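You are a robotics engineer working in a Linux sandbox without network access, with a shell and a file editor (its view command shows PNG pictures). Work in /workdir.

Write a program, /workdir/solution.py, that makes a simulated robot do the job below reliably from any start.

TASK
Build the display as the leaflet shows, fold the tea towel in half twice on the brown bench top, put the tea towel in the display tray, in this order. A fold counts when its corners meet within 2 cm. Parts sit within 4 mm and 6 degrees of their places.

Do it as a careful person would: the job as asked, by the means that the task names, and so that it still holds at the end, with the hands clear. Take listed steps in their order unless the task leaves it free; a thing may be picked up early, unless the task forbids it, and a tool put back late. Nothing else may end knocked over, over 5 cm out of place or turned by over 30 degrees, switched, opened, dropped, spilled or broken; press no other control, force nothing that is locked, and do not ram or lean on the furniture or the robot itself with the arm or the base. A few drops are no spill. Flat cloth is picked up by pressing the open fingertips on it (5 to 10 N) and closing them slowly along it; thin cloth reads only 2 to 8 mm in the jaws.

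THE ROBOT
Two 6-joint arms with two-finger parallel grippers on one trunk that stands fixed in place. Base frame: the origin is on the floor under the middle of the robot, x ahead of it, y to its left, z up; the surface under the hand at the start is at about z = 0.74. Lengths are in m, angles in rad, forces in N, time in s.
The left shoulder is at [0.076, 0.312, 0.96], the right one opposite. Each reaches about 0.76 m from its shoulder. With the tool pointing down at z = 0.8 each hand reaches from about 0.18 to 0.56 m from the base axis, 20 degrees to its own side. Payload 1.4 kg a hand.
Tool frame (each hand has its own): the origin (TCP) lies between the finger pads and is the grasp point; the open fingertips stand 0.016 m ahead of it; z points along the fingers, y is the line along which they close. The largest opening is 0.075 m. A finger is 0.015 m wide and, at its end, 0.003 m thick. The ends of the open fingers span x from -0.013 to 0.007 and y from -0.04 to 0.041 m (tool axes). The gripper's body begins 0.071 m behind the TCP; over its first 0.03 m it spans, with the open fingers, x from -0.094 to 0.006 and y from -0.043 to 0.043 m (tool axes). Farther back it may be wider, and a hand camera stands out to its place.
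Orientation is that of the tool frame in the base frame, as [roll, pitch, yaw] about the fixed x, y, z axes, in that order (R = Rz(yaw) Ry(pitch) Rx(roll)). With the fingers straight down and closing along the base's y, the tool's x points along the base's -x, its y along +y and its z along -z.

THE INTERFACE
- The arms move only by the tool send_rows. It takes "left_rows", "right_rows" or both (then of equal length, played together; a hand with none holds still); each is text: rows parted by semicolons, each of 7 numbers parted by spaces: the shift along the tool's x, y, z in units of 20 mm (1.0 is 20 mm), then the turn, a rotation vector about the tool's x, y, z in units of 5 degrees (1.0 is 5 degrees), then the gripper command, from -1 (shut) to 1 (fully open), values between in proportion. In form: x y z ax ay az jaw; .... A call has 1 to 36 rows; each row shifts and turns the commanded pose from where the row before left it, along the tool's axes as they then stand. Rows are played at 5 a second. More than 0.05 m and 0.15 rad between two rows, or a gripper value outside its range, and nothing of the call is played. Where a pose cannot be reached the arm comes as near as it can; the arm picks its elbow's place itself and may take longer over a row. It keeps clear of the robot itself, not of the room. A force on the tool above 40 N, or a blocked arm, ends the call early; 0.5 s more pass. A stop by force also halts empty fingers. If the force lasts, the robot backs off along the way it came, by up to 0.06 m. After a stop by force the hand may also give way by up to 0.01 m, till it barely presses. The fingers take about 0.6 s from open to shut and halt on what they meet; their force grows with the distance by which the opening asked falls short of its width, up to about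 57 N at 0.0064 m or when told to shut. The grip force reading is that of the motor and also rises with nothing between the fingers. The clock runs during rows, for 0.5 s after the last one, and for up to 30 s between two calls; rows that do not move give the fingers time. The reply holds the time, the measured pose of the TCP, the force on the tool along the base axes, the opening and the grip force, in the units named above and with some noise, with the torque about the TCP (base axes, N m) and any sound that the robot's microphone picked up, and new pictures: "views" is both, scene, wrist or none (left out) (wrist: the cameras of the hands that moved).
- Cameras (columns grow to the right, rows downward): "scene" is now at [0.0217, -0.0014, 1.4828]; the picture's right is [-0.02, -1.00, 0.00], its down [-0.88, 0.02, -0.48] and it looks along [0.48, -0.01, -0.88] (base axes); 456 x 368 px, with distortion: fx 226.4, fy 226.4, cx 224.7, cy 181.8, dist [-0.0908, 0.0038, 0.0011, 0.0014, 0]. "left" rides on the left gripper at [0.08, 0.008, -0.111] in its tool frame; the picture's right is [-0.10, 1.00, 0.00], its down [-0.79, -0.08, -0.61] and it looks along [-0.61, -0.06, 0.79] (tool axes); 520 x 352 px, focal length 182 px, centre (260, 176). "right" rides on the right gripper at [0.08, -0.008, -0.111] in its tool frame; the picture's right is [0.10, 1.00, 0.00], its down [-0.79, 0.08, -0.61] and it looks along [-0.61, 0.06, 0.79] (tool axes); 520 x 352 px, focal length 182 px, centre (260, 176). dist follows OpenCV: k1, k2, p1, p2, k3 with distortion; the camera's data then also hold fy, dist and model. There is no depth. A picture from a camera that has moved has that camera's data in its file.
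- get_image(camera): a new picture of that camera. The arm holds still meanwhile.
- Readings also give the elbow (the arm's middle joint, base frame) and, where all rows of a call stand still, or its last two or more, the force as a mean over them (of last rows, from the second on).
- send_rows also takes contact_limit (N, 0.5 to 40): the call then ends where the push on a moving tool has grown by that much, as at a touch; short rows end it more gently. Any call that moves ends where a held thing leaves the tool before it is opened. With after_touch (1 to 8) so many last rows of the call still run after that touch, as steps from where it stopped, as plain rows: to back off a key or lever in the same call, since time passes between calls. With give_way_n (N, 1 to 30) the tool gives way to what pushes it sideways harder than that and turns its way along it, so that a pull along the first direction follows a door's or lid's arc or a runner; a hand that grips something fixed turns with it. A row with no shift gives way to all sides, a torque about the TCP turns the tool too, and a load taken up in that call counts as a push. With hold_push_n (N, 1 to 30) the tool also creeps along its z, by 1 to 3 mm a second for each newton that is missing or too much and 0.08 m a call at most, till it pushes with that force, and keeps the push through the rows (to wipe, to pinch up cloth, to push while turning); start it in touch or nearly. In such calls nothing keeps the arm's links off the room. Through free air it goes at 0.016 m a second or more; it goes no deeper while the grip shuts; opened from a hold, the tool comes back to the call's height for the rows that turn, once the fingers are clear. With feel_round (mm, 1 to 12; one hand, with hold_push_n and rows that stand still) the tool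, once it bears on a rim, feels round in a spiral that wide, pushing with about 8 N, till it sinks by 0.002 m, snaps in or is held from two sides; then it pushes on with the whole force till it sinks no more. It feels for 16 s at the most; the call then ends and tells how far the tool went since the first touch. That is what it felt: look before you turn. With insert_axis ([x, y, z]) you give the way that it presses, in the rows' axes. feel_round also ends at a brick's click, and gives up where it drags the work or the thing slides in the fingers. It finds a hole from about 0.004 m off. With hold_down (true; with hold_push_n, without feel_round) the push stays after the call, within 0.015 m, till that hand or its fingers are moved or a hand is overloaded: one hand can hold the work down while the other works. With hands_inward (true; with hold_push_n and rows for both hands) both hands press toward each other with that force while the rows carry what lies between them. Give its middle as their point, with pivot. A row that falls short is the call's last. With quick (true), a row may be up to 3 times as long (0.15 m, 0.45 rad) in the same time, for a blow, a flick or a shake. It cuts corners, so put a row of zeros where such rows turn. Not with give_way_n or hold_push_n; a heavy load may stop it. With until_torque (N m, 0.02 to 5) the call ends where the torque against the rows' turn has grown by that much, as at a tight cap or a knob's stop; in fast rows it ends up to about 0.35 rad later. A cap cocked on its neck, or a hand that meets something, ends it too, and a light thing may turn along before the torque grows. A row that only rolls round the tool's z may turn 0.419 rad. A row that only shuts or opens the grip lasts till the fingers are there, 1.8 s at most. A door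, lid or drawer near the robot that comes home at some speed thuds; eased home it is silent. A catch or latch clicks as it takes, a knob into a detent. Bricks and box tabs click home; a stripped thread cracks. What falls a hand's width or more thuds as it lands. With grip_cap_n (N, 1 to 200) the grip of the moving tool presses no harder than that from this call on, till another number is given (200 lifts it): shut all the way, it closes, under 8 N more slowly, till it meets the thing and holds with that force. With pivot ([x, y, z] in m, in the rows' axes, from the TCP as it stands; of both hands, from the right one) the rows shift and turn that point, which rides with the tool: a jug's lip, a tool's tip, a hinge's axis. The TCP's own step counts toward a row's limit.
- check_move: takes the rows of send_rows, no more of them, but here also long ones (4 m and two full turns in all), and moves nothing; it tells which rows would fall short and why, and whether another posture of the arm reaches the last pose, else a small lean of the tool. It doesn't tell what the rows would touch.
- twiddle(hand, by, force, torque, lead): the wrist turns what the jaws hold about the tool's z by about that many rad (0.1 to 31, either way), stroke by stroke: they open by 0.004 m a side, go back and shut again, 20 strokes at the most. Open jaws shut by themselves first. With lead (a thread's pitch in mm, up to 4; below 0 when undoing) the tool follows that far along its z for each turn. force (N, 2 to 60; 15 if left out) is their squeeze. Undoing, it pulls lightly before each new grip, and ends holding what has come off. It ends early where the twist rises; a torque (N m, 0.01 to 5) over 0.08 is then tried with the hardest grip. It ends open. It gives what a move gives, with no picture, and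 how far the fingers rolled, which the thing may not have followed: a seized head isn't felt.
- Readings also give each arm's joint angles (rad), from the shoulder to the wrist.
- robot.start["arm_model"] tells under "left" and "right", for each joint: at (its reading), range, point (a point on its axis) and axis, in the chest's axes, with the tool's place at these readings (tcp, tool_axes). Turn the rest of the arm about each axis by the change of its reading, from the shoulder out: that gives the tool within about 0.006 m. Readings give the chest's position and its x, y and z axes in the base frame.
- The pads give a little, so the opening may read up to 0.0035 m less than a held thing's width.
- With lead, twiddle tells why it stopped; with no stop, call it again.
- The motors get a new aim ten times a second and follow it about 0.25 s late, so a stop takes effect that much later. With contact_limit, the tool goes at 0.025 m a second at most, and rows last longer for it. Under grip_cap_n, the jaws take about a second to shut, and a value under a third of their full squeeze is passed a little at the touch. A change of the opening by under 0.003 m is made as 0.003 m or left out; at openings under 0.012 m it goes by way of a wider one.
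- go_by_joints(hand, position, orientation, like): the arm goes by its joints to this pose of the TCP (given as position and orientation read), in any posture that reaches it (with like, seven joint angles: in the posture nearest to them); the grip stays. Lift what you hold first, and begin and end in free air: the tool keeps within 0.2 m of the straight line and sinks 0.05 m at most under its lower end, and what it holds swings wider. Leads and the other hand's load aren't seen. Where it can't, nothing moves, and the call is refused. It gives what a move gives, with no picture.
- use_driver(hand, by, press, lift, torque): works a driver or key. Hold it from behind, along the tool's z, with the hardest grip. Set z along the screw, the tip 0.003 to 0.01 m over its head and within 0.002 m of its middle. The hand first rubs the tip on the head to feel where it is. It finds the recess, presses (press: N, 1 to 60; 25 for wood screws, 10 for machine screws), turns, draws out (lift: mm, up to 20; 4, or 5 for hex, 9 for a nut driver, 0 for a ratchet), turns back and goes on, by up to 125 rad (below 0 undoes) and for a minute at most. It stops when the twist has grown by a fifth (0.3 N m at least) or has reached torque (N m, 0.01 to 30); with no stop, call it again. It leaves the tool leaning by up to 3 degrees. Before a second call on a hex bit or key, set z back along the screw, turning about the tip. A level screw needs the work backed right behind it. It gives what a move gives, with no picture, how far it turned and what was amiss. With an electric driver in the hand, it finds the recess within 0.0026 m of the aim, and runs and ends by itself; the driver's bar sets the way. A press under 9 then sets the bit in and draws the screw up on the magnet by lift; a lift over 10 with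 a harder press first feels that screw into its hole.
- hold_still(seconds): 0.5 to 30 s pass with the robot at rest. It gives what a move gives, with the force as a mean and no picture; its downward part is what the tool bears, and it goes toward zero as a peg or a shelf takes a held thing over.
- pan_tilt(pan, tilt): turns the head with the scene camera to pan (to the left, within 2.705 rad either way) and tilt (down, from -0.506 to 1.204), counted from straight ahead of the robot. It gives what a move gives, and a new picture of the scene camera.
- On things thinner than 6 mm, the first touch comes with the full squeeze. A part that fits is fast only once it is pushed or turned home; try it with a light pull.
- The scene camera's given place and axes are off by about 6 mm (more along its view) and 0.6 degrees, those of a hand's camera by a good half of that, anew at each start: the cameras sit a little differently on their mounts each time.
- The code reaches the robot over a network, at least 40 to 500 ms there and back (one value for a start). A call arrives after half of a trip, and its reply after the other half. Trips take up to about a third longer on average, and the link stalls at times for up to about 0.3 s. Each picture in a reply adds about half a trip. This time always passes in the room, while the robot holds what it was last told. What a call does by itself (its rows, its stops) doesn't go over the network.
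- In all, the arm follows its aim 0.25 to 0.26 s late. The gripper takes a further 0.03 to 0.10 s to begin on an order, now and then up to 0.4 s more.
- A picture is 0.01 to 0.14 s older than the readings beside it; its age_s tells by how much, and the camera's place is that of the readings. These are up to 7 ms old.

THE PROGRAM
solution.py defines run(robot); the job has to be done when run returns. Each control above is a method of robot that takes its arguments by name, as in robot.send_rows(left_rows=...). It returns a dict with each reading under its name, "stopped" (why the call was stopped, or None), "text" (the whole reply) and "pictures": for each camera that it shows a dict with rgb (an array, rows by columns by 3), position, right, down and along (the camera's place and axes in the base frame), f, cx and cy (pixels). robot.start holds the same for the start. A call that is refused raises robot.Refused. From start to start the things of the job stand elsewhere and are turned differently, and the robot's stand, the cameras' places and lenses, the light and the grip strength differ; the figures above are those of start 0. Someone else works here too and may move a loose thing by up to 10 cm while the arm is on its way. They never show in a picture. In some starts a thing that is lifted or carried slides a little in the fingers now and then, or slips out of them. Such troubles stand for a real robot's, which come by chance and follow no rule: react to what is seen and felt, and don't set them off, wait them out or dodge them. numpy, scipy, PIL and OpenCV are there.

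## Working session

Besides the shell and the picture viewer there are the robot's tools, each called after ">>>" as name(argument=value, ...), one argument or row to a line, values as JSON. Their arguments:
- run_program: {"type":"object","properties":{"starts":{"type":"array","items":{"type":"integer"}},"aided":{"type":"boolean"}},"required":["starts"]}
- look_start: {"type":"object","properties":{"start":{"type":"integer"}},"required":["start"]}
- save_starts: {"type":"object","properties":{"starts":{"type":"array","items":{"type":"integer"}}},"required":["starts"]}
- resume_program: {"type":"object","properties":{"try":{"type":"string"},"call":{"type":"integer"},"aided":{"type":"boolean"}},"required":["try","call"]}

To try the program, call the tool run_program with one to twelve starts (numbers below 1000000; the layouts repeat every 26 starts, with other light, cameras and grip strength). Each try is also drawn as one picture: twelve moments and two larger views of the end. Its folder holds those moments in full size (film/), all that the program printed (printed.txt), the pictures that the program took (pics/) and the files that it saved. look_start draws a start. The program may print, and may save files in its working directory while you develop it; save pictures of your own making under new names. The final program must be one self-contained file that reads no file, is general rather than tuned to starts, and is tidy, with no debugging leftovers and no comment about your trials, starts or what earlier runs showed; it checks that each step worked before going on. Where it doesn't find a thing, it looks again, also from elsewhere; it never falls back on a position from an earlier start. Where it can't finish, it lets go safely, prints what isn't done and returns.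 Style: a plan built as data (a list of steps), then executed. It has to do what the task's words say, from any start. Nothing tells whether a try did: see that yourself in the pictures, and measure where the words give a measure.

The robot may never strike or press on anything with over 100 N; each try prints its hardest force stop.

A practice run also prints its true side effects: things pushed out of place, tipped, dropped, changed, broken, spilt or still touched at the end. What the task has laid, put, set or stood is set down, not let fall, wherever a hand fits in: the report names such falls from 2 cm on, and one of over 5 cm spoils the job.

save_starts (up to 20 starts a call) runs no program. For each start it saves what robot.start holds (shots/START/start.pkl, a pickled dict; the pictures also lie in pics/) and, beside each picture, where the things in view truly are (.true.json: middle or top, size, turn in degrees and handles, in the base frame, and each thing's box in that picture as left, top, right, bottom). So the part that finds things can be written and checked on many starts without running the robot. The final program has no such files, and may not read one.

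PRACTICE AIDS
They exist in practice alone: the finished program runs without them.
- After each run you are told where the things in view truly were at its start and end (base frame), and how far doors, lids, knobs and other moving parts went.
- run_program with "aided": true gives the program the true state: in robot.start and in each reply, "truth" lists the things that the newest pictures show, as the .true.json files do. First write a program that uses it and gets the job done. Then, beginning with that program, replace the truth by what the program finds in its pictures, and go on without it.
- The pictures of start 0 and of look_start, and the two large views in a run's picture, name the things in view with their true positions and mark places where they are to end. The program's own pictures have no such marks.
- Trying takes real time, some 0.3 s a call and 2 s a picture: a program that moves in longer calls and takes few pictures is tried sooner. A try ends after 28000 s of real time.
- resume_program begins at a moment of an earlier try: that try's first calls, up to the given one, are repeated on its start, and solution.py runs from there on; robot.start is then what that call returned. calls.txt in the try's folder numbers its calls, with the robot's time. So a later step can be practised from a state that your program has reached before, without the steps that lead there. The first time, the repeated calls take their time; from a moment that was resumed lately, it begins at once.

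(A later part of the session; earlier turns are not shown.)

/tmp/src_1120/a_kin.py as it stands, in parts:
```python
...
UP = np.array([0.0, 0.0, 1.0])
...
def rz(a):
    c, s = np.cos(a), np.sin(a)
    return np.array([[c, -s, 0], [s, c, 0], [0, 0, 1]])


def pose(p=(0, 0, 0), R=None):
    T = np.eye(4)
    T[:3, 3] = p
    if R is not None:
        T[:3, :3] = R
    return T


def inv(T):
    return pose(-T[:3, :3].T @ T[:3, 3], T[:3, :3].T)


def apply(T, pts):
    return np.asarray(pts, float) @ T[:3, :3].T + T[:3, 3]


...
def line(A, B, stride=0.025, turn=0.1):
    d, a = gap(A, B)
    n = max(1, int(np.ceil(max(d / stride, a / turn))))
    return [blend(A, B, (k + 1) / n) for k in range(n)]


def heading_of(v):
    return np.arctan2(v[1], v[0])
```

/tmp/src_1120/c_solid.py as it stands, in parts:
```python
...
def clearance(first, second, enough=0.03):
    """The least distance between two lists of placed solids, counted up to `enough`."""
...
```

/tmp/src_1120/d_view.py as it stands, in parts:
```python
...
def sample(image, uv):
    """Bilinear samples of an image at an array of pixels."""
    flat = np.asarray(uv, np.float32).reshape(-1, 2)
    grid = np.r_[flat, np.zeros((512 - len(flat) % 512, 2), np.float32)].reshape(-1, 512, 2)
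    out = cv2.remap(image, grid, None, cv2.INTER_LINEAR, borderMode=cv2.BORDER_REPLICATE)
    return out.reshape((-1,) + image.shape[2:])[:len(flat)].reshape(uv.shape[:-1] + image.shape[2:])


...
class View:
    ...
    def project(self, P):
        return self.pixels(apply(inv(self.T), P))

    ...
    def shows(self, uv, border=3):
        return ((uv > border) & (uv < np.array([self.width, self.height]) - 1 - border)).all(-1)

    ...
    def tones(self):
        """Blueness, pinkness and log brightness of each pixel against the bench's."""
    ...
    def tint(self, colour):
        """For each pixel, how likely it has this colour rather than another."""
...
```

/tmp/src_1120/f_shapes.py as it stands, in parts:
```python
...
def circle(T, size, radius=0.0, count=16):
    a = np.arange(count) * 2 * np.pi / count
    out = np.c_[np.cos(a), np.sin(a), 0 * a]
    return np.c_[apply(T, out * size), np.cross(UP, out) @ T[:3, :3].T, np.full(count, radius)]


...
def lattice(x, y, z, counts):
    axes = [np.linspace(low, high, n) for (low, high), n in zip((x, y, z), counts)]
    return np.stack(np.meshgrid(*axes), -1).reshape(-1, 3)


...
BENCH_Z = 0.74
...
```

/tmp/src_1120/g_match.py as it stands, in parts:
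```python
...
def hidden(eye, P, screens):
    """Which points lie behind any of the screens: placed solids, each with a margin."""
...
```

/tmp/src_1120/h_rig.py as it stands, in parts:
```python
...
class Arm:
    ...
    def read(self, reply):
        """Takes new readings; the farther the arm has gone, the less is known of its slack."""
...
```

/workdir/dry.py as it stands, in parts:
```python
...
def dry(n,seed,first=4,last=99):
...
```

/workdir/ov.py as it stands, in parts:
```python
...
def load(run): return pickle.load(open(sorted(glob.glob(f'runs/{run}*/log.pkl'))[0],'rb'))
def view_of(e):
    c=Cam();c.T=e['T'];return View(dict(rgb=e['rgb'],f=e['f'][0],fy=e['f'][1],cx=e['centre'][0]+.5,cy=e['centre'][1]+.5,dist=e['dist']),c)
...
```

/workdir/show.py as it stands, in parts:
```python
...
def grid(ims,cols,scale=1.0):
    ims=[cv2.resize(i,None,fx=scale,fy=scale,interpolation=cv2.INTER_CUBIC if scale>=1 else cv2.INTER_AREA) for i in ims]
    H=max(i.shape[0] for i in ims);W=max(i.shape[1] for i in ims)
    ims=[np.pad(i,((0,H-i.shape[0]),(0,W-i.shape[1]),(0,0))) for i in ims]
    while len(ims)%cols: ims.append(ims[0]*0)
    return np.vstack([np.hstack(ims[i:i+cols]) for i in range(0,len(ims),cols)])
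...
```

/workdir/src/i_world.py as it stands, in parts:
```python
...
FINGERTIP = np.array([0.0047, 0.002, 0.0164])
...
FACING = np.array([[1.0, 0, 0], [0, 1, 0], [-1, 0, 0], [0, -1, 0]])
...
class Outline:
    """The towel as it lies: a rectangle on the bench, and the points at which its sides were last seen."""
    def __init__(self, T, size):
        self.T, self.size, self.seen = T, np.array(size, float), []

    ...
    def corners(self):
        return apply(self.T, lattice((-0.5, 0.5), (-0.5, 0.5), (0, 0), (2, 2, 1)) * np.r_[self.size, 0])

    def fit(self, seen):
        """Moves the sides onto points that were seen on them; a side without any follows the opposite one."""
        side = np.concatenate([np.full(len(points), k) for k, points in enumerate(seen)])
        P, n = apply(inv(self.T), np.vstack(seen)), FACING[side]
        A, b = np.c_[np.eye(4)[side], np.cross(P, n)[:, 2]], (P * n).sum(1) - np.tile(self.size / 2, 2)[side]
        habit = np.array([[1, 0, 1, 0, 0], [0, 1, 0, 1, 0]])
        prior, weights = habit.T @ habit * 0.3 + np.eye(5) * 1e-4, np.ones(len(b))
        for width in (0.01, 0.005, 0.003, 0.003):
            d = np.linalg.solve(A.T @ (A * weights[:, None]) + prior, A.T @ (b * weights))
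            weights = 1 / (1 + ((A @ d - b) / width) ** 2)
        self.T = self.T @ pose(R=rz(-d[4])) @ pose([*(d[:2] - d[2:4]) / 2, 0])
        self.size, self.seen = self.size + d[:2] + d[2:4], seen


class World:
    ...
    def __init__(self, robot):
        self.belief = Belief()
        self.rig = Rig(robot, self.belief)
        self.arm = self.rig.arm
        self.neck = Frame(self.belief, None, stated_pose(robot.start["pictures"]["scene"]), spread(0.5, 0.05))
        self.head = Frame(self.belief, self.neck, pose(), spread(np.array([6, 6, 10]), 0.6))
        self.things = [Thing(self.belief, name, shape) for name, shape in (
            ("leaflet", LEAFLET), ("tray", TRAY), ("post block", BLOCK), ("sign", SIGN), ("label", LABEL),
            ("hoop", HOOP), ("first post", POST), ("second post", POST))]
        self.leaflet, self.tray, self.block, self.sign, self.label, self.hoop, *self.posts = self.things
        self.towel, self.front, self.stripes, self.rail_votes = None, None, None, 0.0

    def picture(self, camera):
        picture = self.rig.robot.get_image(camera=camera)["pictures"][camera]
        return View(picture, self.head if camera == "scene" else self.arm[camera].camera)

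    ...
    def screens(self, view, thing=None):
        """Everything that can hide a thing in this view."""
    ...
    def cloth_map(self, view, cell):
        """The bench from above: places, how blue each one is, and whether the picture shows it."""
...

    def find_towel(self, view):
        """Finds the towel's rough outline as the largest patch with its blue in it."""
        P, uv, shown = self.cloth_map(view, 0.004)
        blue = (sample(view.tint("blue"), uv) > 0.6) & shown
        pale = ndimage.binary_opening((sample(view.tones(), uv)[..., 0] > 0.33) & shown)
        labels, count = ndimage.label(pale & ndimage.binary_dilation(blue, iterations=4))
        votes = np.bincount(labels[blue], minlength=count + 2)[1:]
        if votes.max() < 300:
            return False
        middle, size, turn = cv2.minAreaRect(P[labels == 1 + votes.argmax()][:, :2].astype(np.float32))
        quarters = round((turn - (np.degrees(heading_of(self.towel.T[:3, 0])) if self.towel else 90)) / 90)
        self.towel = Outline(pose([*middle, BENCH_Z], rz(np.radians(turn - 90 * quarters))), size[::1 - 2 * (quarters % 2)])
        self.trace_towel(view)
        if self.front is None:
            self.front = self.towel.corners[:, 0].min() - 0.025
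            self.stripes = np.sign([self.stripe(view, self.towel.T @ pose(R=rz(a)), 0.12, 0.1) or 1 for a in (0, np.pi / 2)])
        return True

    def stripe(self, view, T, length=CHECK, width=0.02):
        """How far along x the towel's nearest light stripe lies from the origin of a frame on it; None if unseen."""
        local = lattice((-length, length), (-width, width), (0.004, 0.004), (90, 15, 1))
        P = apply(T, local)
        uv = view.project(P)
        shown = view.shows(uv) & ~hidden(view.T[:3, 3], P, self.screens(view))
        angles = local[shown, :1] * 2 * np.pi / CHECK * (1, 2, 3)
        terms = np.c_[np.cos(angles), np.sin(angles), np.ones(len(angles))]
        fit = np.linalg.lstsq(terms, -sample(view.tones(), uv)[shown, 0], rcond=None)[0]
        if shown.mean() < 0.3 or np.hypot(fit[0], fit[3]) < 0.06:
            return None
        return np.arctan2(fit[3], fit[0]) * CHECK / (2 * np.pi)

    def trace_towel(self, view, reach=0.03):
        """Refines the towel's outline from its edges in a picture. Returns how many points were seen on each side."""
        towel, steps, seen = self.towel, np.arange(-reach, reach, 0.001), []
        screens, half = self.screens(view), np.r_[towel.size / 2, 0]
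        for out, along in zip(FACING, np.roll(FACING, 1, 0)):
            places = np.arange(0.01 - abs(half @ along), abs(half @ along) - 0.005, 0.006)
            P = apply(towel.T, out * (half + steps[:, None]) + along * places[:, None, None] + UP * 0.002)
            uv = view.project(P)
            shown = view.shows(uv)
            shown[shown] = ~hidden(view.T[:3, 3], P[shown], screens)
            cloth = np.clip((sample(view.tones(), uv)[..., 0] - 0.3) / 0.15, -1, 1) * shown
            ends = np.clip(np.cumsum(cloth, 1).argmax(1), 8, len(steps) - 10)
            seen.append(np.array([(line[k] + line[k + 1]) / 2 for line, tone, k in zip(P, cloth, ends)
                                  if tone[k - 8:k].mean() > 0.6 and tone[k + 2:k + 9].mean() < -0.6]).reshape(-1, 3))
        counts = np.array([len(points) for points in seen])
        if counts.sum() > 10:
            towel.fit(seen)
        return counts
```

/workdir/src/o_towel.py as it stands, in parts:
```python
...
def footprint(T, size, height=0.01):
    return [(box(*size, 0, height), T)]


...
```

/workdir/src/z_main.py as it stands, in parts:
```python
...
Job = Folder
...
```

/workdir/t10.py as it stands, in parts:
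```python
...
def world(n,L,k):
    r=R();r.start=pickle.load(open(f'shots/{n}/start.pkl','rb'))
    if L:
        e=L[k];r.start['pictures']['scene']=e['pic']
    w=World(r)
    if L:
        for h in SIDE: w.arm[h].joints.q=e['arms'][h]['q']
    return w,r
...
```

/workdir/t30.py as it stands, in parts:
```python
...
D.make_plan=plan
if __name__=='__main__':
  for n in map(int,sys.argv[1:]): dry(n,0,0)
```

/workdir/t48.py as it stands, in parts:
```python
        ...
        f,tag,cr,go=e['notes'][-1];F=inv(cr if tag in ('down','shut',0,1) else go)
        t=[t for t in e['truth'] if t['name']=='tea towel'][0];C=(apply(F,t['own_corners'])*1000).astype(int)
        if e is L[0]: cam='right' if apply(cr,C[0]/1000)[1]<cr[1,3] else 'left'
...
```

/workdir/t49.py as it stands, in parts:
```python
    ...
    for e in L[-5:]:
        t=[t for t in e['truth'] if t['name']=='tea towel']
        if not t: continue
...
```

View /workdir/v/a.png

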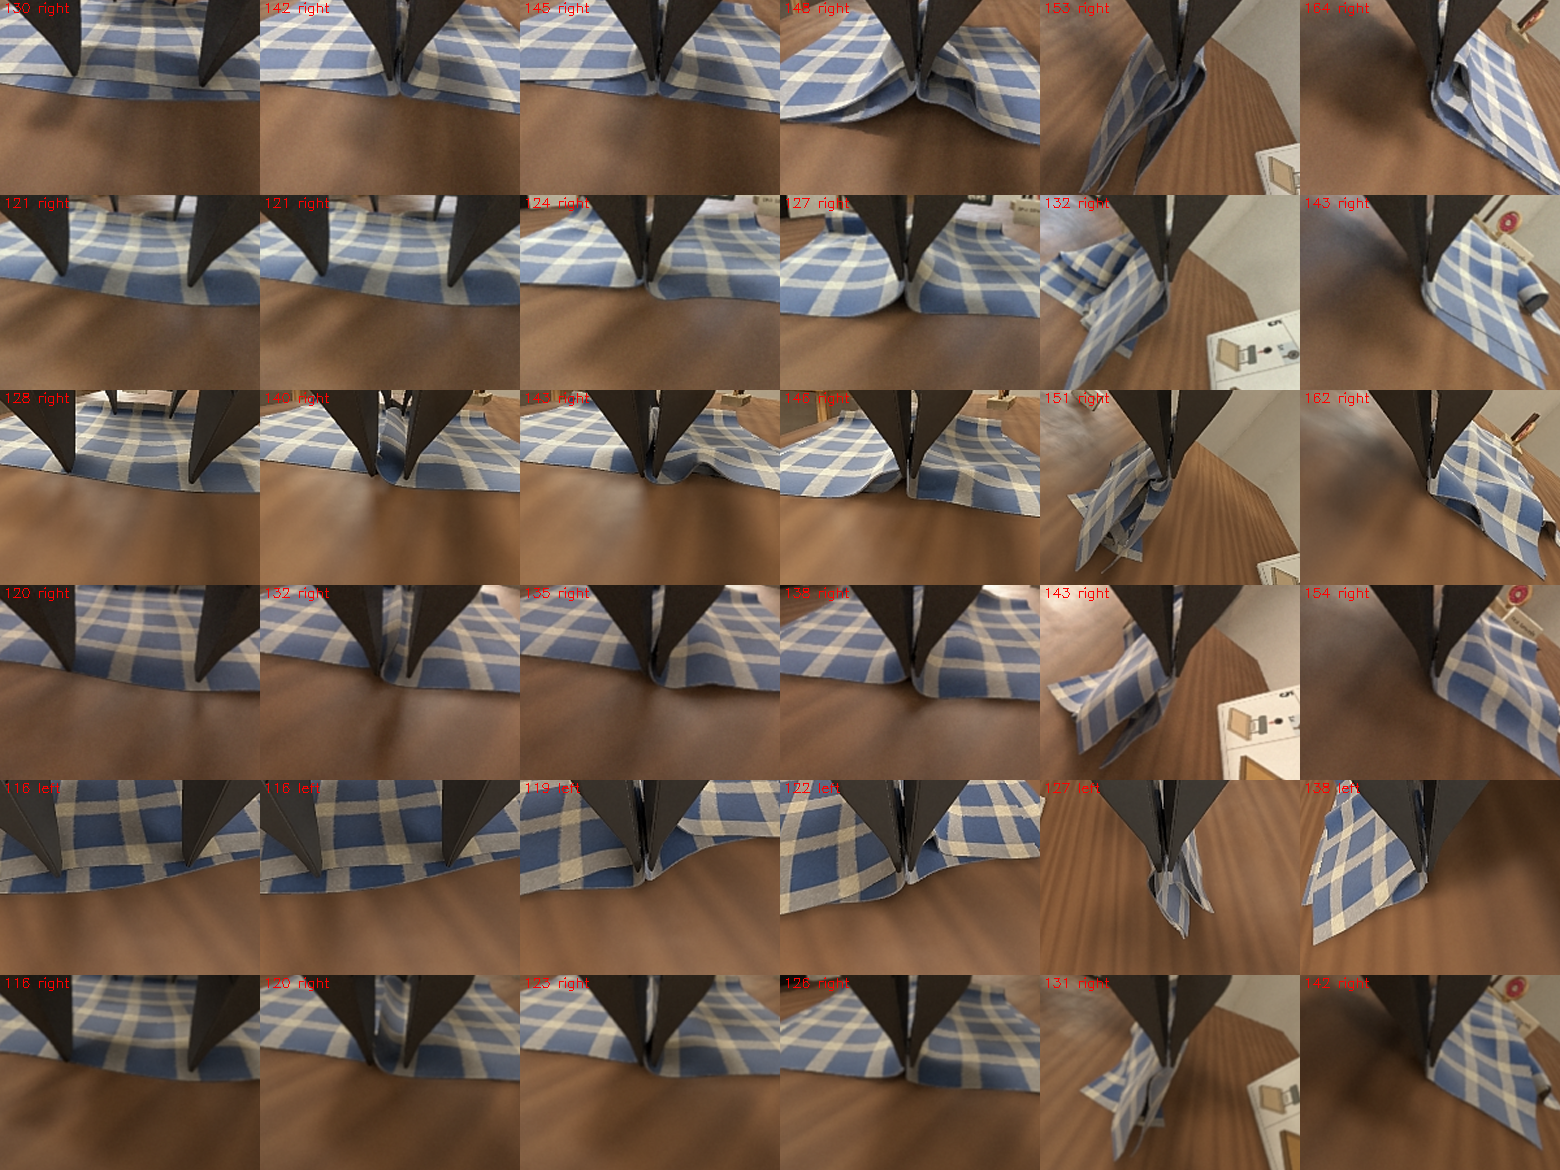

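```bash
cd /workdir && cat > t51.py <<'E'
from ov import *
def local(e,F,x0,x1,y0,y1,cell=0.0004,z=0.002):
    v=view_of(e);xs=np.arange(x0,x1,cell);ys=np.arange(y0,y1,cell)
    P=apply(F,np.stack(np.meshgrid(xs,ys,[z],indexing='xy'),-1)[:,:,0]);uv=v.project(P).astype(np.float32)
    im=cv2.remap(e['rgb'][:,:,::-1],uv,None,cv2.INTER_CUBIC).copy()
    T,w=e['tools'][e['cam']]
    for s in(-1,1):
        p=apply(inv(F)@T,FINGERTIP*(1,s,1)+(0,s*w/2,0));cv2.circle(im,(int((p[0]-x0)/cell),int((p[1]-y0)/cell)),3,(0,0,255),-1)
    for y in np.arange(np.ceil(y0*100),y1*100): cv2.line(im,(0,int((y/100-y0)/cell)),(8,int((y/100-y0)/cell)),(0,255,0))
    cv2.putText(im,'%d %s z%.0f t%.2f'%(e['n'],e['cam'],p[2]*1000,np.arccos(-T[2,2])),(13,12),0,0.45,(0,0,255),1);return im
if __name__=='__main__':
  ims=[]
  for r in sys.argv[1:]:
    A=load(r);L=[e for e in A if e['notes'] and isinstance(e['notes'][-1],tuple) and e['notes'][-1][0]==1]
    f,tag,cr,go=L[0]['notes'][-1];t=[t for t in L[0]['truth'] if t['name']=='tea towel'][0];C=apply(inv(cr),t['own_corners'])
    cam='right' if t['own_corners'][0][1]<cr[1,3] else 'left';F=cr@pose(R=rz(0 if C[0,1]>0 else np.pi))
    pick=lambda tag:[e for e in L if e['notes'][-1][1]==tag and e['cam']==cam]
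    hov=[e for e in A if e['n']<L[0]['n'] and e['cam']==cam][-1]
    print(r,C[:,2].round(3))
    ims+=[local(e,F,-0.075,0.075,0.06,0.14) for e in [hov,pick('down')[0],pick('down')[min(1,len(pick('down'))-1)],pick('shut')[0]]]
  cv2.imwrite('v/a.png',grid(ims,4,1))
E
python3 t51.py 035_start0 035_start26 035_start78 035_start35 035_start9; cat t30.py; cat src/d_view.py | head -70
```

```text
035_start0 [0.003 0.007 0.001 0.001]
035_start26 [0.003 0.005 0.001 0.001]
035_start78 [0.003 0.006 0.001 0.001]
035_start35 [0.001 0.001 0.003 0.003]
035_start9 [0.001 0.001 0.003 0.002]
from dry import *
import dry as D,os
World.find_towel=lambda w,v:True
World.stripe=lambda *a:None
desc=lambda p:' '.join('%s%.0f'%(h[0],np.degrees(np.arcsin(np.clip(G[2,0],-1,1)))*-1) for h,G in p.items())
def lay(job,L,p):
    job.folds=job.folds
    g=L.goal;D.F.notes.append('%s %.0f '%(g[:2,3].round(2),np.degrees(heading_of(-g[:3,0])))+desc(p)+('' if job.care==1 else '!'))
    D.F.grip.update(left=0,right=0)
wrapm(Job,'lay',lambda j,*a:D.F.grip.update(left=.002,right=.002),lay)
b=Job.best_of
def best(job,o,what):
    r=b(job,o,what);D.F.last=r
    if 'beside' in what: D.F.notes.append('%s %.0f'%(r[0][:2,3].round(2),np.degrees(heading_of(r[0][:3,0]))+90)+('' if job.care==1 else '!'))
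    if 'turn' in what: D.F.notes.append(' '.join('%s%.0f'%(h[0],np.degrees(np.arccos(-G[2,2]))) for h,G in r[-1].items())+'%s %.0f oh%.0f'%(r[0][:2,3].round(2),np.degrees(heading_of(r[0][:3,0])),100*(job.world.front-Outline(r[0],job.world.towel.size).corners[:,0].min()))+('' if job.care==1 else '!'))
    return r
Job.best_of=best
wrapm(Job,'turn_towel',after=lambda j:setattr(j.world.towel,'T',D.F.last[0]))
def plan(job):
    job.world.stripes=np.ones(2);w=job.world;w.tray.put(None,job.building_place(),STANDING,STANDING)
    for name,f,*a in make_plan(job):
        if name.startswith('fit'): a[0].put(a[1].host,a[1].T,SEATED,SEATED)
    return make_plan(job)[10:int(os.environ.get("LAST",99))+1]
D.make_plan=plan
if __name__=='__main__':
  for n in map(int,sys.argv[1:]): dry(n,0,0)


# Colours against the bench's own, as means and widths of blueness, pinkness and log brightness.
COLOURS = {
    "bench": ((0.02, 0.0, 0.03), (0.09, 0.04, 0.22)),
    "pine": ((-0.04, -0.17, 0.42), (0.10, 0.06, 0.22)),
    "khaki": ((0.27, -0.10, 0.35), (0.08, 0.04, 0.25)),
    "cream": ((0.50, -0.03, 0.65), (0.11, 0.05, 0.28)),
    "green": ((0.60, -0.16, -0.28), (0.12, 0.06, 0.35)),
    "dark wood": ((-0.13, 0.0, -0.67), (0.13, 0.07, 0.2)),
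    "pink": ((0.05, 0.85, -0.15), (0.2, 0.3, 0.35)),
    "blue": ((0.95, 0.10, 0.35), (0.22, 0.08, 0.3)),
    "grey": ((0.52, 0.02, -0.6), (0.12, 0.05, 0.35)),
}


def sample(image, uv):
    """Bilinear samples of an image at an array of pixels."""
    flat = np.asarray(uv, np.float32).reshape(-1, 2)
    grid = np.r_[flat, np.zeros((512 - len(flat) % 512, 2), np.float32)].reshape(-1, 512, 2)
    out = cv2.remap(image, grid, None, cv2.INTER_LINEAR, borderMode=cv2.BORDER_REPLICATE)
    return out.reshape((-1,) + image.shape[2:])[:len(flat)].reshape(uv.shape[:-1] + image.shape[2:])


def stated_pose(picture):
    axes = np.array([picture["right"], picture["down"], picture["along"]], float).T
    return pose(picture["position"], Rotation.from_matrix(axes).as_matrix())


class View:
    """A picture with the lens that took it and the frame of its camera."""

    def __init__(self, picture, camera):
        self.rgb = np.asarray(picture["rgb"], np.float32)
        self.height, self.width = self.rgb.shape[:2]
        self.camera = camera
        self.f = np.array([picture["f"], picture.get("fy", picture["f"])], float)
        self.centre = np.array([picture["cx"], picture["cy"]], float) - 0.5
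        self.dist = np.asarray(picture.get("dist", np.zeros(5)), float)
        self.slopes, self.tints, self.shades = {}, {}, None

    @property
    def T(self):
        return self.camera.T

    def pixels(self, P):
        """Pixels of points given in the camera's frame."""
        xy = np.where(P[..., 2:] > 0.01, P[..., :2] / np.maximum(P[..., 2:], 0.01), 9.0)
        if self.dist.any():
            k1, k2, p1, p2, k3 = self.dist
            x, y = xy[..., 0], xy[..., 1]
            r2 = np.minimum(x * x + y * y, 3.0)
            k = 1 + r2 * (k1 + r2 * (k2 + r2 * k3))
            xy = np.stack([x * k + 2 * p1 * x * y + p2 * (r2 + 2 * x * x),
                           y * k + p1 * (r2 + 2 * y * y) + 2 * p2 * x * y], -1)
        return xy * self.f + self.centre

    def project(self, P):
        return self.pixels(apply(inv(self.T), P))

    def on_level(self, uv, z):
        """Where the rays through these pixels meet a level plane."""
        K = np.array([[self.f[0], 0, self.centre[0]], [0, self.f[1], self.centre[1]], [0, 0, 1]])
        xy = cv2.undistortPoints(np.asarray(uv, float).reshape(-1, 1, 2), K, self.dist).reshape(-1, 2)
        T = self.T
        d = np.c_[xy, np.ones(len(xy))] @ T[:3, :3].T
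        return T[:3, 3] + d * ((z - T[2, 3]) / np.minimum(d[:, 2], -1e-3))[:, None]

    def shows(self, uv, border=3):
        return ((uv > border) & (uv < np.array([self.width, self.height]) - 1 - border)).all(-1)
```

View /workdir/v/a.png

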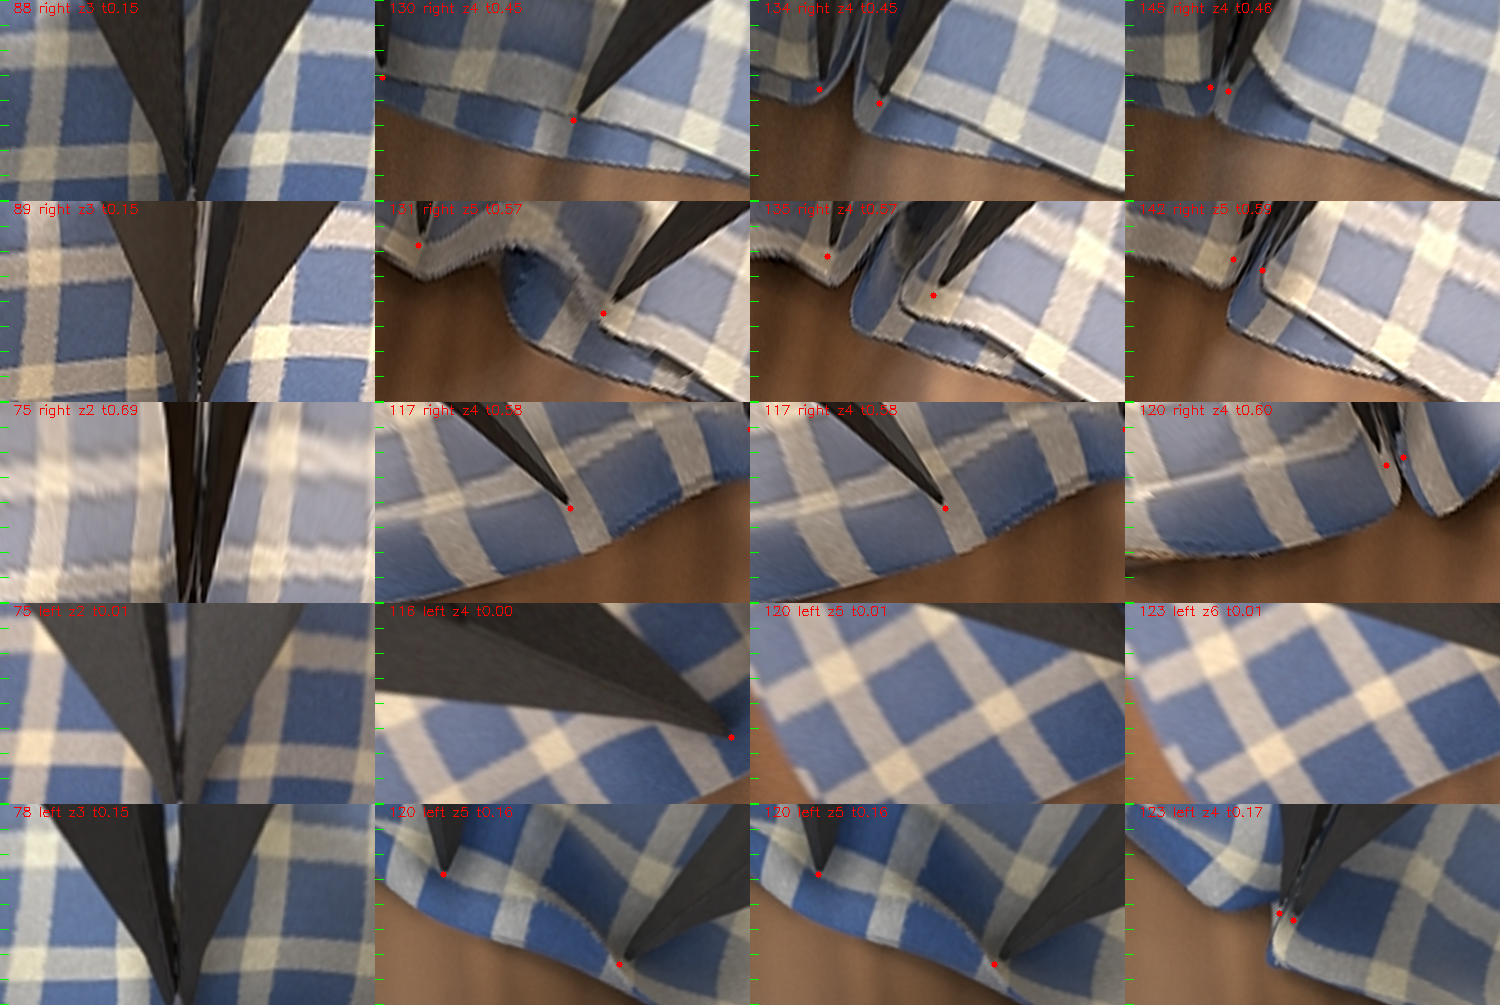

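```bash
cd /workdir && sed -i "s/and e\['notes'\]\[-1\]\[0\]==1\]/and e['notes'][-1][0]==1 and e['notes'][-1][1]!='off']/" t51.py && python3 t51.py 035_start0 035_start78 035_start9
```

```text
035_start0 [0.003 0.007 0.001 0.001]
035_start78 [0.003 0.006 0.001 0.001]
035_start9 [0.001 0.001 0.002 0.002]
```

View /workdir/v/a.png

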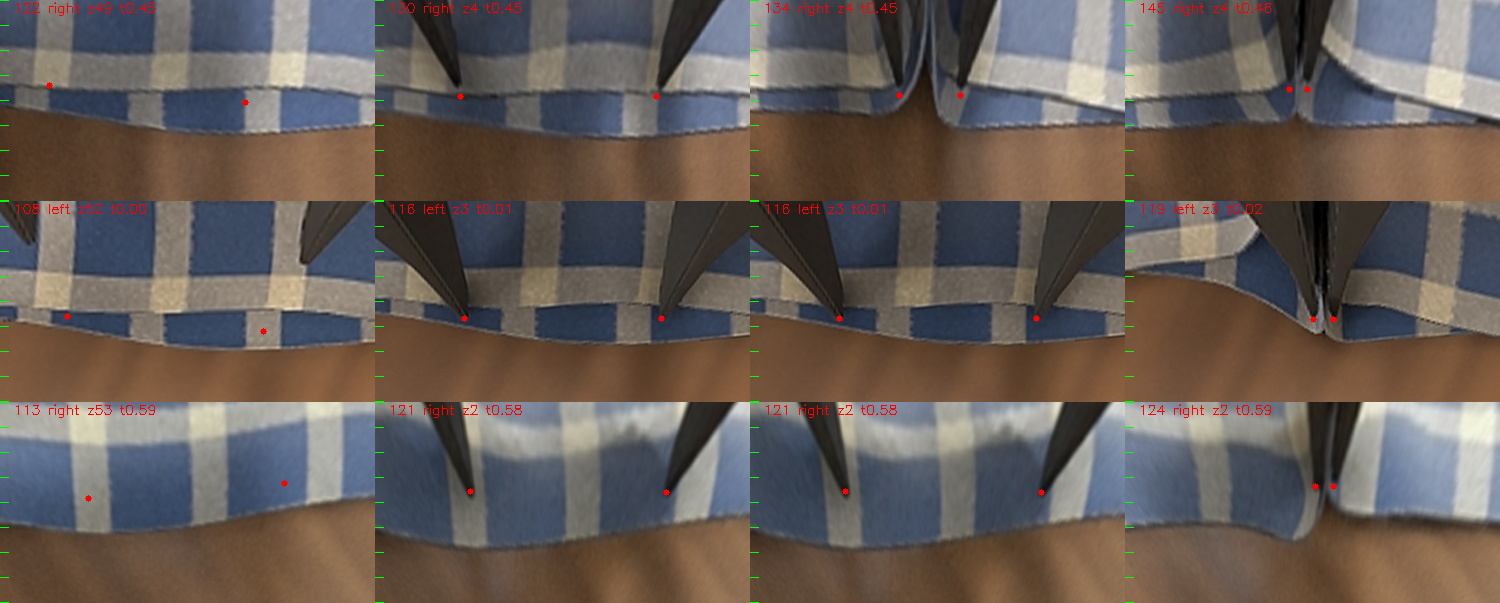

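```bash
cd /workdir && cat dry.py | head -80; cat > t52.py <<'E'
from t30 import *
import t30
def pt(job,goal,spot):
    towel=job.world.towel
    frames=[towel.T]+line(towel.T,goal,0.05,0.25)
    cl={t.name:min(clearance(footprint(T,towel.size),t.solids) for T in frames[1:]) for t in job.world.things[:3]}
    r=old(job,goal,spot);S.append((min(cl.values()),min(cl,key=cl.get),goal[:2,3].round(2),round(np.degrees(heading_of(goal[:3,0]))),bool(r)));return r
old=Job.plan_turn;Job.plan_turn=pt
for n in map(int,sys.argv[1:]):
    S=[];dry(n,0,0);print(len(S),sorted(S,key=lambda s:-s[0])[:3],sum(s[0]>0.006 for s in S))
E
OMP_NUM_THREADS=1 LAST=11 python3 t52.py 2 3 6
```

```text
"""dry.py SEED layouts... : kinematic dry run of the plan (perception replaced by truth plus noise)"""
from lib import *
from t18 import truth_world
import traceback
DEAD_BAND[:]=0;BACKLASH[:]=0
class Fake:
    Refused=Exception
    def __init__(s,job): s.job=job;s.n=0;s.rows=0;s.grip={h:0 for h in SIDE}
def play(rig,aims,jaws=None,**o):
    rows=rig.rows_for(aims,jaws or {});F.n+=1;F.rows+=len(next(iter(rows.values())))
    for h,r in rows.items():
        a=rig.arm[h];a.aim=a.joints.q=np.clip(r[-1][:6],Q_LOW,Q_HIGH);a.jaw=r[-1][6];a.width=max((a.jaw+1)/2*OPENING,F.grip[h])
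        over=np.abs(a.aim-r[-1][:6]).max()
        if over>0.02: F.notes.append('limit %s %.2f'%(h,over))
    return True
Rig.play=play;Arm.learn=lambda a:None
World.picture=lambda w,c:c;World.turn_head=lambda w,*a:'scene';World.orient_tray=lambda *a:None
World.see=lambda w,v,t:True
def wrapm(cls,name,before=None,after=None):
    f=getattr(cls,name)
    def g(*a,**k):
        if before: before(*a)
        r=f(*a,**k)
        if after: after(*a)
        return r
    setattr(cls,name,g)
def noisy(job,side,thing,grasp):
    a=job.arm[side];pads=pose(UP*PAD);d=np.clip(F.rng.normal(0,1,6),-2,2)*np.r_[.002,.0003,.002,.01,.04,.01]
    thing.local=pads@step(d)@inv(pads)@thing.local
wrapm(Job,'grip',lambda j,h,t,g:F.grip.__setitem__(h,g.width),noisy)
wrapm(Job,'drag_tray',lambda j,*a:F.grip.__setitem__('right',0.006))
wrapm(Job,'let_go',lambda j,h,*a:F.grip.__setitem__(h,0))
Entry.holds=lambda *a:True
def slide(job,part,e):
    job.rig.move('right',e.over(0)@inv(part.local));ok=F.rng.random()<0.8
    if ok: job.rig.move('right',e.seat@inv(part.local))
    w=job.world;w.tray.local=w.tray.local@step(F.rng.normal(0,1,6)*np.r_[.002,.002,0,0,0,.01]);return ok
Job.slide_in=slide
for nm in 'pick set_down hand_over insert drag_tray'.split():
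    wrapm(Job,nm,lambda j,*a,nm=nm:F.notes.append(nm[0]+''.join(x[0].upper() for x in a if isinstance(x,str))+('' if j.care==1 else '(%.1f)'%j.care)))
def dry(n,seed,first=4,last=99):
    global F
    w,job=truth_world(n);F=Fake(job);F.rng=np.random.default_rng([seed,n]);F.notes=[];t0=time.time()
    for h,a in w.arm.items():
        T=a.tool;a.joints.local=np.radians(F.rng.normal(0,1,6)*[.25,1,1.7,3,1.2,2.5]);a.joints.q=a.aim=a.solve(T);a.width=OPENING;a.jaw=1
        a.joints.parent.local=pose(F.rng.normal(0,.006,3))
    try:
        for name,f,*a in make_plan(job)[first:last+1]: F.notes.append('|');f(*a)
    except Exception as e: F.notes.append('FAIL '+repr(e)+' < '.join(f.name for f in traceback.extract_tb(e.__traceback__)[::-1][:5]))
    print(n,' '.join(F.notes),'%.0fs'%(time.time()-t0),flush=True);return job
if __name__=='__main__':
    for n in map(int,sys.argv[2:]): dry(n,int(sys.argv[1]))
2 | d | FAIL Trouble('no way to turn the towel')best_of < best < turn_towel < g < dry 10s
360 [(np.float64(0.002048975065483599), 'post block', array([ 0.45, -0.08]), -18, False), (np.float64(0.002048975065483599), 'post block', array([ 0.45, -0.08]), -18, False), (np.float64(0.0013295525836413413), 'post block', array([ 0.4 , -0.08]), 162, False)] 0
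3 | d | FAIL Trouble('no way to turn the towel')best_of < best < turn_towel < g < dry 8s
360 [(np.float64(-0.004998271027724144), 'leaflet', array([0.33, 0.08]), 18, False), (np.float64(-0.004998271027724144), 'leaflet', array([0.33, 0.08]), 18, False), (np.float64(-0.007015416417916823), 'leaflet', array([0.33, 0.04]), 18, False)] 0
6 | d | FAIL Trouble('no way to turn the towel')best_of < best < turn_towel < g < dry 10s
360 [(np.float64(-0.0034563818474156738), 'leaflet', array([ 0.36, -0.08]), 162, False), (np.float64(-0.0034563818474156738), 'leaflet', array([ 0.36, -0.08]), 162, False), (np.float64(-0.004997387358985377), 'leaflet', array([ 0.36, -0.04]), 162, False)] 0
```

```bash
cd /workdir && cp -r src /tmp/src_1130 && cat ed.py && cat > /tmp/e.py <<'E'
from ed import *
f='src/i_world.py'
s=open(f).read()
a=s.index('    def find_towel');b=s.index('    def stripe(')
s=s[:a]+'''    def find_towel(self, view):
        """Finds the towel's rough outline as the largest patch with its blue in it."""
        P, uv, shown = self.cloth_map(view, 0.004)
        blue = (sample(view.tint("blue"), uv) > 0.6) & shown
        pale = ndimage.binary_opening((sample(view.tones(), uv)[..., 0] > 0.33) & shown)
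        labels, count = ndimage.label(pale & ndimage.binary_dilation(blue, iterations=4))
        votes = np.bincount(labels[blue], minlength=count + 2)[1:]
        if votes.max() < 300:
            return False
        middle, size, turn = cv2.minAreaRect(P[labels == 1 + votes.argmax()][:, :2].astype(np.float32))
        quarters = round((turn - (np.degrees(heading_of(self.towel.T[:3, 0])) if self.towel else 90)) / 90)
        self.towel = Outline(pose([*middle, BENCH_Z], rz(np.radians(turn - 90 * quarters))), size[::1 - 2 * (quarters % 2)])
        self.trace_towel(view)
        if self.front is None:
            self.front = self.towel.corners[:, 0].min() - 0.025
        return True

    def read_stripes(self, view):
        """Notes to which side of the flat towel's middle the stripe lies, along the axis that runs across the picture."""
        axis = np.abs(self.towel.T[1, :2]).argmax()
        self.stripes[axis] = np.sign(self.stripe(view, self.towel.T @ pose(R=rz(axis * np.pi / 2)), 0.12, 0.1) or 1)

'''+s[b:]
a=s.index('    def trace_towel')
s=s[:a]+'''    def cloth_edge(self, view, T, half, out, reach=0.03):
        """Points at which the cloth ends, sought across a line that runs to either side of a frame's y axis."""
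        P = apply(T, lattice((-half, half), (out - reach, out + reach), (0, 0), (int(half / 0.0025), int(reach / 0.0005), 1)))
        P = P.reshape(int(half / 0.0025), -1, 3)
        uv = view.project(P)
        shown = view.shows(uv)
        shown[shown] = ~hidden(view.T[:3, 3], P[shown], self.screens(view))
        cloth = np.clip((sample(view.tones(), uv)[..., 0] - 0.3) / 0.15, -1, 1) * shown
        ends = np.clip(np.cumsum(cloth, 1).argmax(1), 8, P.shape[1] - 10)
        return np.array([(row[k] + row[k + 1]) / 2 for row, tone, k in zip(P, cloth, ends)
                         if tone[k - 8:k].mean() > 0.6 and tone[k + 2:k + 9].mean() < -0.6]).reshape(-1, 3)

    def trace_towel(self, view):
        """Refines the towel's outline from its edges in a picture."""
        towel = self.towel
        seen = [self.cloth_edge(view, towel.T @ pose(UP * 0.002, rz((k - 1) * np.pi / 2)), towel.size[1 - k % 2] / 2 - 0.008,
                                towel.size[k % 2] / 2) for k in range(4)]
        if sum(map(len, seen)) > 10:
            towel.fit(seen)
'''
s=s.replace("self.towel, self.front, self.stripes, self.rail_votes = None, None, None, 0.0","self.towel, self.front, self.stripes, self.rail_votes = None, None, np.ones(2), 0.0")
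s=s.replace('''    def fit(self, seen):''','''    def bulge(self, side):
        """How far the middle of a side stands out beyond its ends."""
        P = apply(inv(self.T), self.seen[side])
        along = P @ FACING[side - 1] * 2 / self.size[1 - side % 2]
        return -np.polyfit(along, P @ FACING[side], 2)[0] if len(P) > 20 else 0.0

    def fit(self, seen):''')
s=s.replace("np.array(size, float), []","np.array(size, float), [np.zeros((0, 3))] * 4")
open(f,'w').write(s)
E
python3 /tmp/e.py; grep -n "def lattice" -A6 src/*.py; grep -n "def line" -A10 src/*.py; grep -n "def tool_axes" -A8 src/*.py;  grep -n "def blend" -A6 src/*.py; cat lib.py; cat src/c_solid.py | sed -n 55,96p
```

```text
def sub(f,a,b):
    f='/workdir/src/'+f+'.py' if '/' not in f else f
    s=open(f).read();assert s.count(a)==1,(f,a,s.count(a));open(f,'w').write(s.replace(a,b))
def between(f,a,b,new):
    f='/workdir/src/'+f+'.py' if '/' not in f else f
    s=open(f).read();i=s.index(a);j=s.index(b,i+1) if b else len(s);open(f,'w').write(s[:i]+new+s[j:])
src/f_shapes.py:30:def lattice(x, y, z, counts):
src/f_shapes.py-31-    axes = [np.linspace(low, high, n) for (low, high), n in zip((x, y, z), counts)]
src/f_shapes.py-32-    return np.stack(np.meshgrid(*axes), -1).reshape(-1, 3)
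src/f_shapes.py-33-
src/f_shapes.py-34-
src/f_shapes.py-35-class Shape:
src/f_shapes.py-36-    """A kind of thing in its own frame (origin under its middle): bodies, edges, colour and points that have it,
src/a_kin.py:130:def line(A, B, stride=0.025, turn=0.1):
src/a_kin.py-131-    d, a = gap(A, B)
src/a_kin.py-132-    n = max(1, int(np.ceil(max(d / stride, a / turn))))
src/a_kin.py-133-    return [blend(A, B, (k + 1) / n) for k in range(n)]
src/a_kin.py-134-
src/a_kin.py-135-
src/a_kin.py-136-def heading_of(v):
src/a_kin.py-137-    return np.arctan2(v[1], v[0])
src/a_kin.py:72:def tool_axes(heading, tilt=0.0):
src/a_kin.py-73-    """Fingers down, the camera looking along `heading`; `tilt` swings the fingers that way."""
src/a_kin.py-74-    return rz(heading) @ ry(np.pi / 2 - tilt) @ TOOL_AT_ZERO
src/a_kin.py-75-
src/a_kin.py-76-
src/a_kin.py-77-def arm_base(side):
src/a_kin.py-78-    return np.array([0.06, -0.3 * SIDE[side], 0.96])
src/a_kin.py-79-
src/a_kin.py-80-
src/a_kin.py:120:def blend(A, B, t):
src/a_kin.py-121-    R = rot(rotvec(B[:3, :3] @ A[:3, :3].T) * t) @ A[:3, :3]
src/a_kin.py-122-    return pose(A[:3, 3] + (B[:3, 3] - A[:3, 3]) * t, R)
src/a_kin.py-123-
src/a_kin.py-124-
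src/a_kin.py-125-def gap(A, B):
src/a_kin.py-126-    """Distance and angle between two poses."""
import glob,pickle,json,sys
for _f in sorted(glob.glob('/workdir/src/*.py')): exec(compile(open(_f).read(),_f,'exec'))
from show import grid
np.set_printoptions(precision=3,suppress=True,linewidth=180)
def wire(v,solids,scale=2,flip=True,col=(0,255,0)):
    im=cv2.resize(v.rgb[:,:,::-1].astype(np.uint8),None,fx=scale,fy=scale,interpolation=cv2.INTER_CUBIC)
    for s,T in solids:
        P=apply(inv(v.T)@T,s.skin);P=P[P[:,2]>0.01]
        if len(P)<3: continue
        uv=np.clip((v.pixels(P)+0.5)*scale-0.5,-5000,5000)
        cv2.polylines(im,[cv2.convexHull(np.rint(uv).astype(np.int32))],True,col,1)
    return im[::-1,::-1].copy() if flip else im
def load_state(run,n):
    names={k:v for k,v in globals().items() if isinstance(v,(type,Shape))};names['spy']=None
    class U(pickle.Unpickler):
        def persistent_load(s,k): return names[k]
    return U(open(glob.glob(f'/workdir/runs/{run}*/state_{n}.pkl')[0],'rb')).load()
def who(job,side,q,ignore=()):
    arm=job.arm[side];o=job.arm[OTHER[side]];mine=arm.solids(q,arm.width);held=[s for t in job.held(side) for s in placed(t.shape.solids,arm.tool_at(q)@t.local)]
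    groups={t.name:t.solids for t in job.world.things if t not in job.held(side) and t not in ignore};groups.update(bench=BENCH,beam=BEAM,other=o.solids(o.q,o.width))
    out={k:round(clearance(mine[:-1]+held,g),4) for k,g in groups.items()};out['self']=round(clearance(mine[:-3]+held,mine[-1:]),4)
    return {k:float(v) for k,v in out.items() if v<0.03}

def clearance(first, second, enough=0.03):
    """The least distance between two lists of placed solids, counted up to `enough`."""
    if not first or not second:
        return enough
    A, B = ([(apply(T, s.middle), s.radius) for s, T in group] for group in (first, second))
    apart = np.linalg.norm(np.array([c for c, _ in A])[:, None] - np.array([c for c, _ in B]), axis=2)
    apart -= np.array([r for _, r in A])[:, None] + np.array([r for _, r in B])
    least = enough
    for i, j in zip(*np.nonzero(apart < enough)):
        (a, Ta), (b, Tb) = first[i], second[j]
        D = inv(Tb) @ Ta
        if b.distance(apply(D, a.middle)) - a.radius < least:
            least = min(least, b.distance(apply(D, a.skin)).min(), a.distance(apply(inv(D), b.skin)).min())
    return least


FINGER = [slabs((-0.005, 0.005, 0, 0.003, 0.016), (-0.052, 0.005, 0, 0.014, -0.034), (-0.052, 0.005, 0, 0.022, -0.066)),
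          slabs((-0.052, -0.040, 0, 0.014, -0.034), (-0.094, -0.040, 0, 0.024, -0.052), (-0.094, 0.005, 0, 0.024, -0.069))]
FINGERS = {1: FINGER, -1: [Solid(s.corners * [1, -1, 1]) for s in FINGER]}
PALM = [slabs((-0.092, 0.002, -0.042, 0.042, -0.061), (-0.088, -0.004, -0.042, 0.042, -0.088)),
        slabs((-0.095, -0.060, -0.016, 0.016, -0.090), (-0.095, -0.060, -0.016, 0.016, -0.112)),
        rod([-0.044, 0, -0.088], [-0.044, 0, -0.200], 0.032, 10)]
LENS = {side: [rod([0.075, -0.008 * s, -0.105], [0.093, -0.008 * s, -0.128], 0.017, 6),
               rod([-0.02, 0, -0.125], [0.085, -0.008 * s, -0.118], 0.005, 4)] for side, s in SIDE.items()}
UPPER_ARM = rod([0, 0, -0.03], [0, 0, UPPER + 0.03], 0.05, 6)
FOREARM = rod([0, 0, -0.03], [0, 0, FORE + 0.03], 0.045, 6)
WRIST_MOTOR = slabs((-WRIST - 0.03, 0.032, -0.036, 0.036, 0.028), (-0.035, 0.032, -0.032, 0.032, 0.098))


def fingers(T, width):
    return [(s, T @ pose([0, sign * width / 2, 0])) for sign in FINGERS for s in FINGERS[sign]]


def hand_solids(side, T, width):
    return fingers(T, width) + placed(PALM + LENS[side], T)


def link_solids(side, q):
    shoulder, elbow, joint, centre, _ = links(side, q)
    wrist = pose(centre, rz(SIDE[side] * q[0]) @ ry(q[1] + q[2] + q[3] - np.pi / 2))
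    return [(WRIST_MOTOR, wrist), (FOREARM, frame_along(elbow, joint)), (UPPER_ARM, frame_along(shoulder, elbow))]
```

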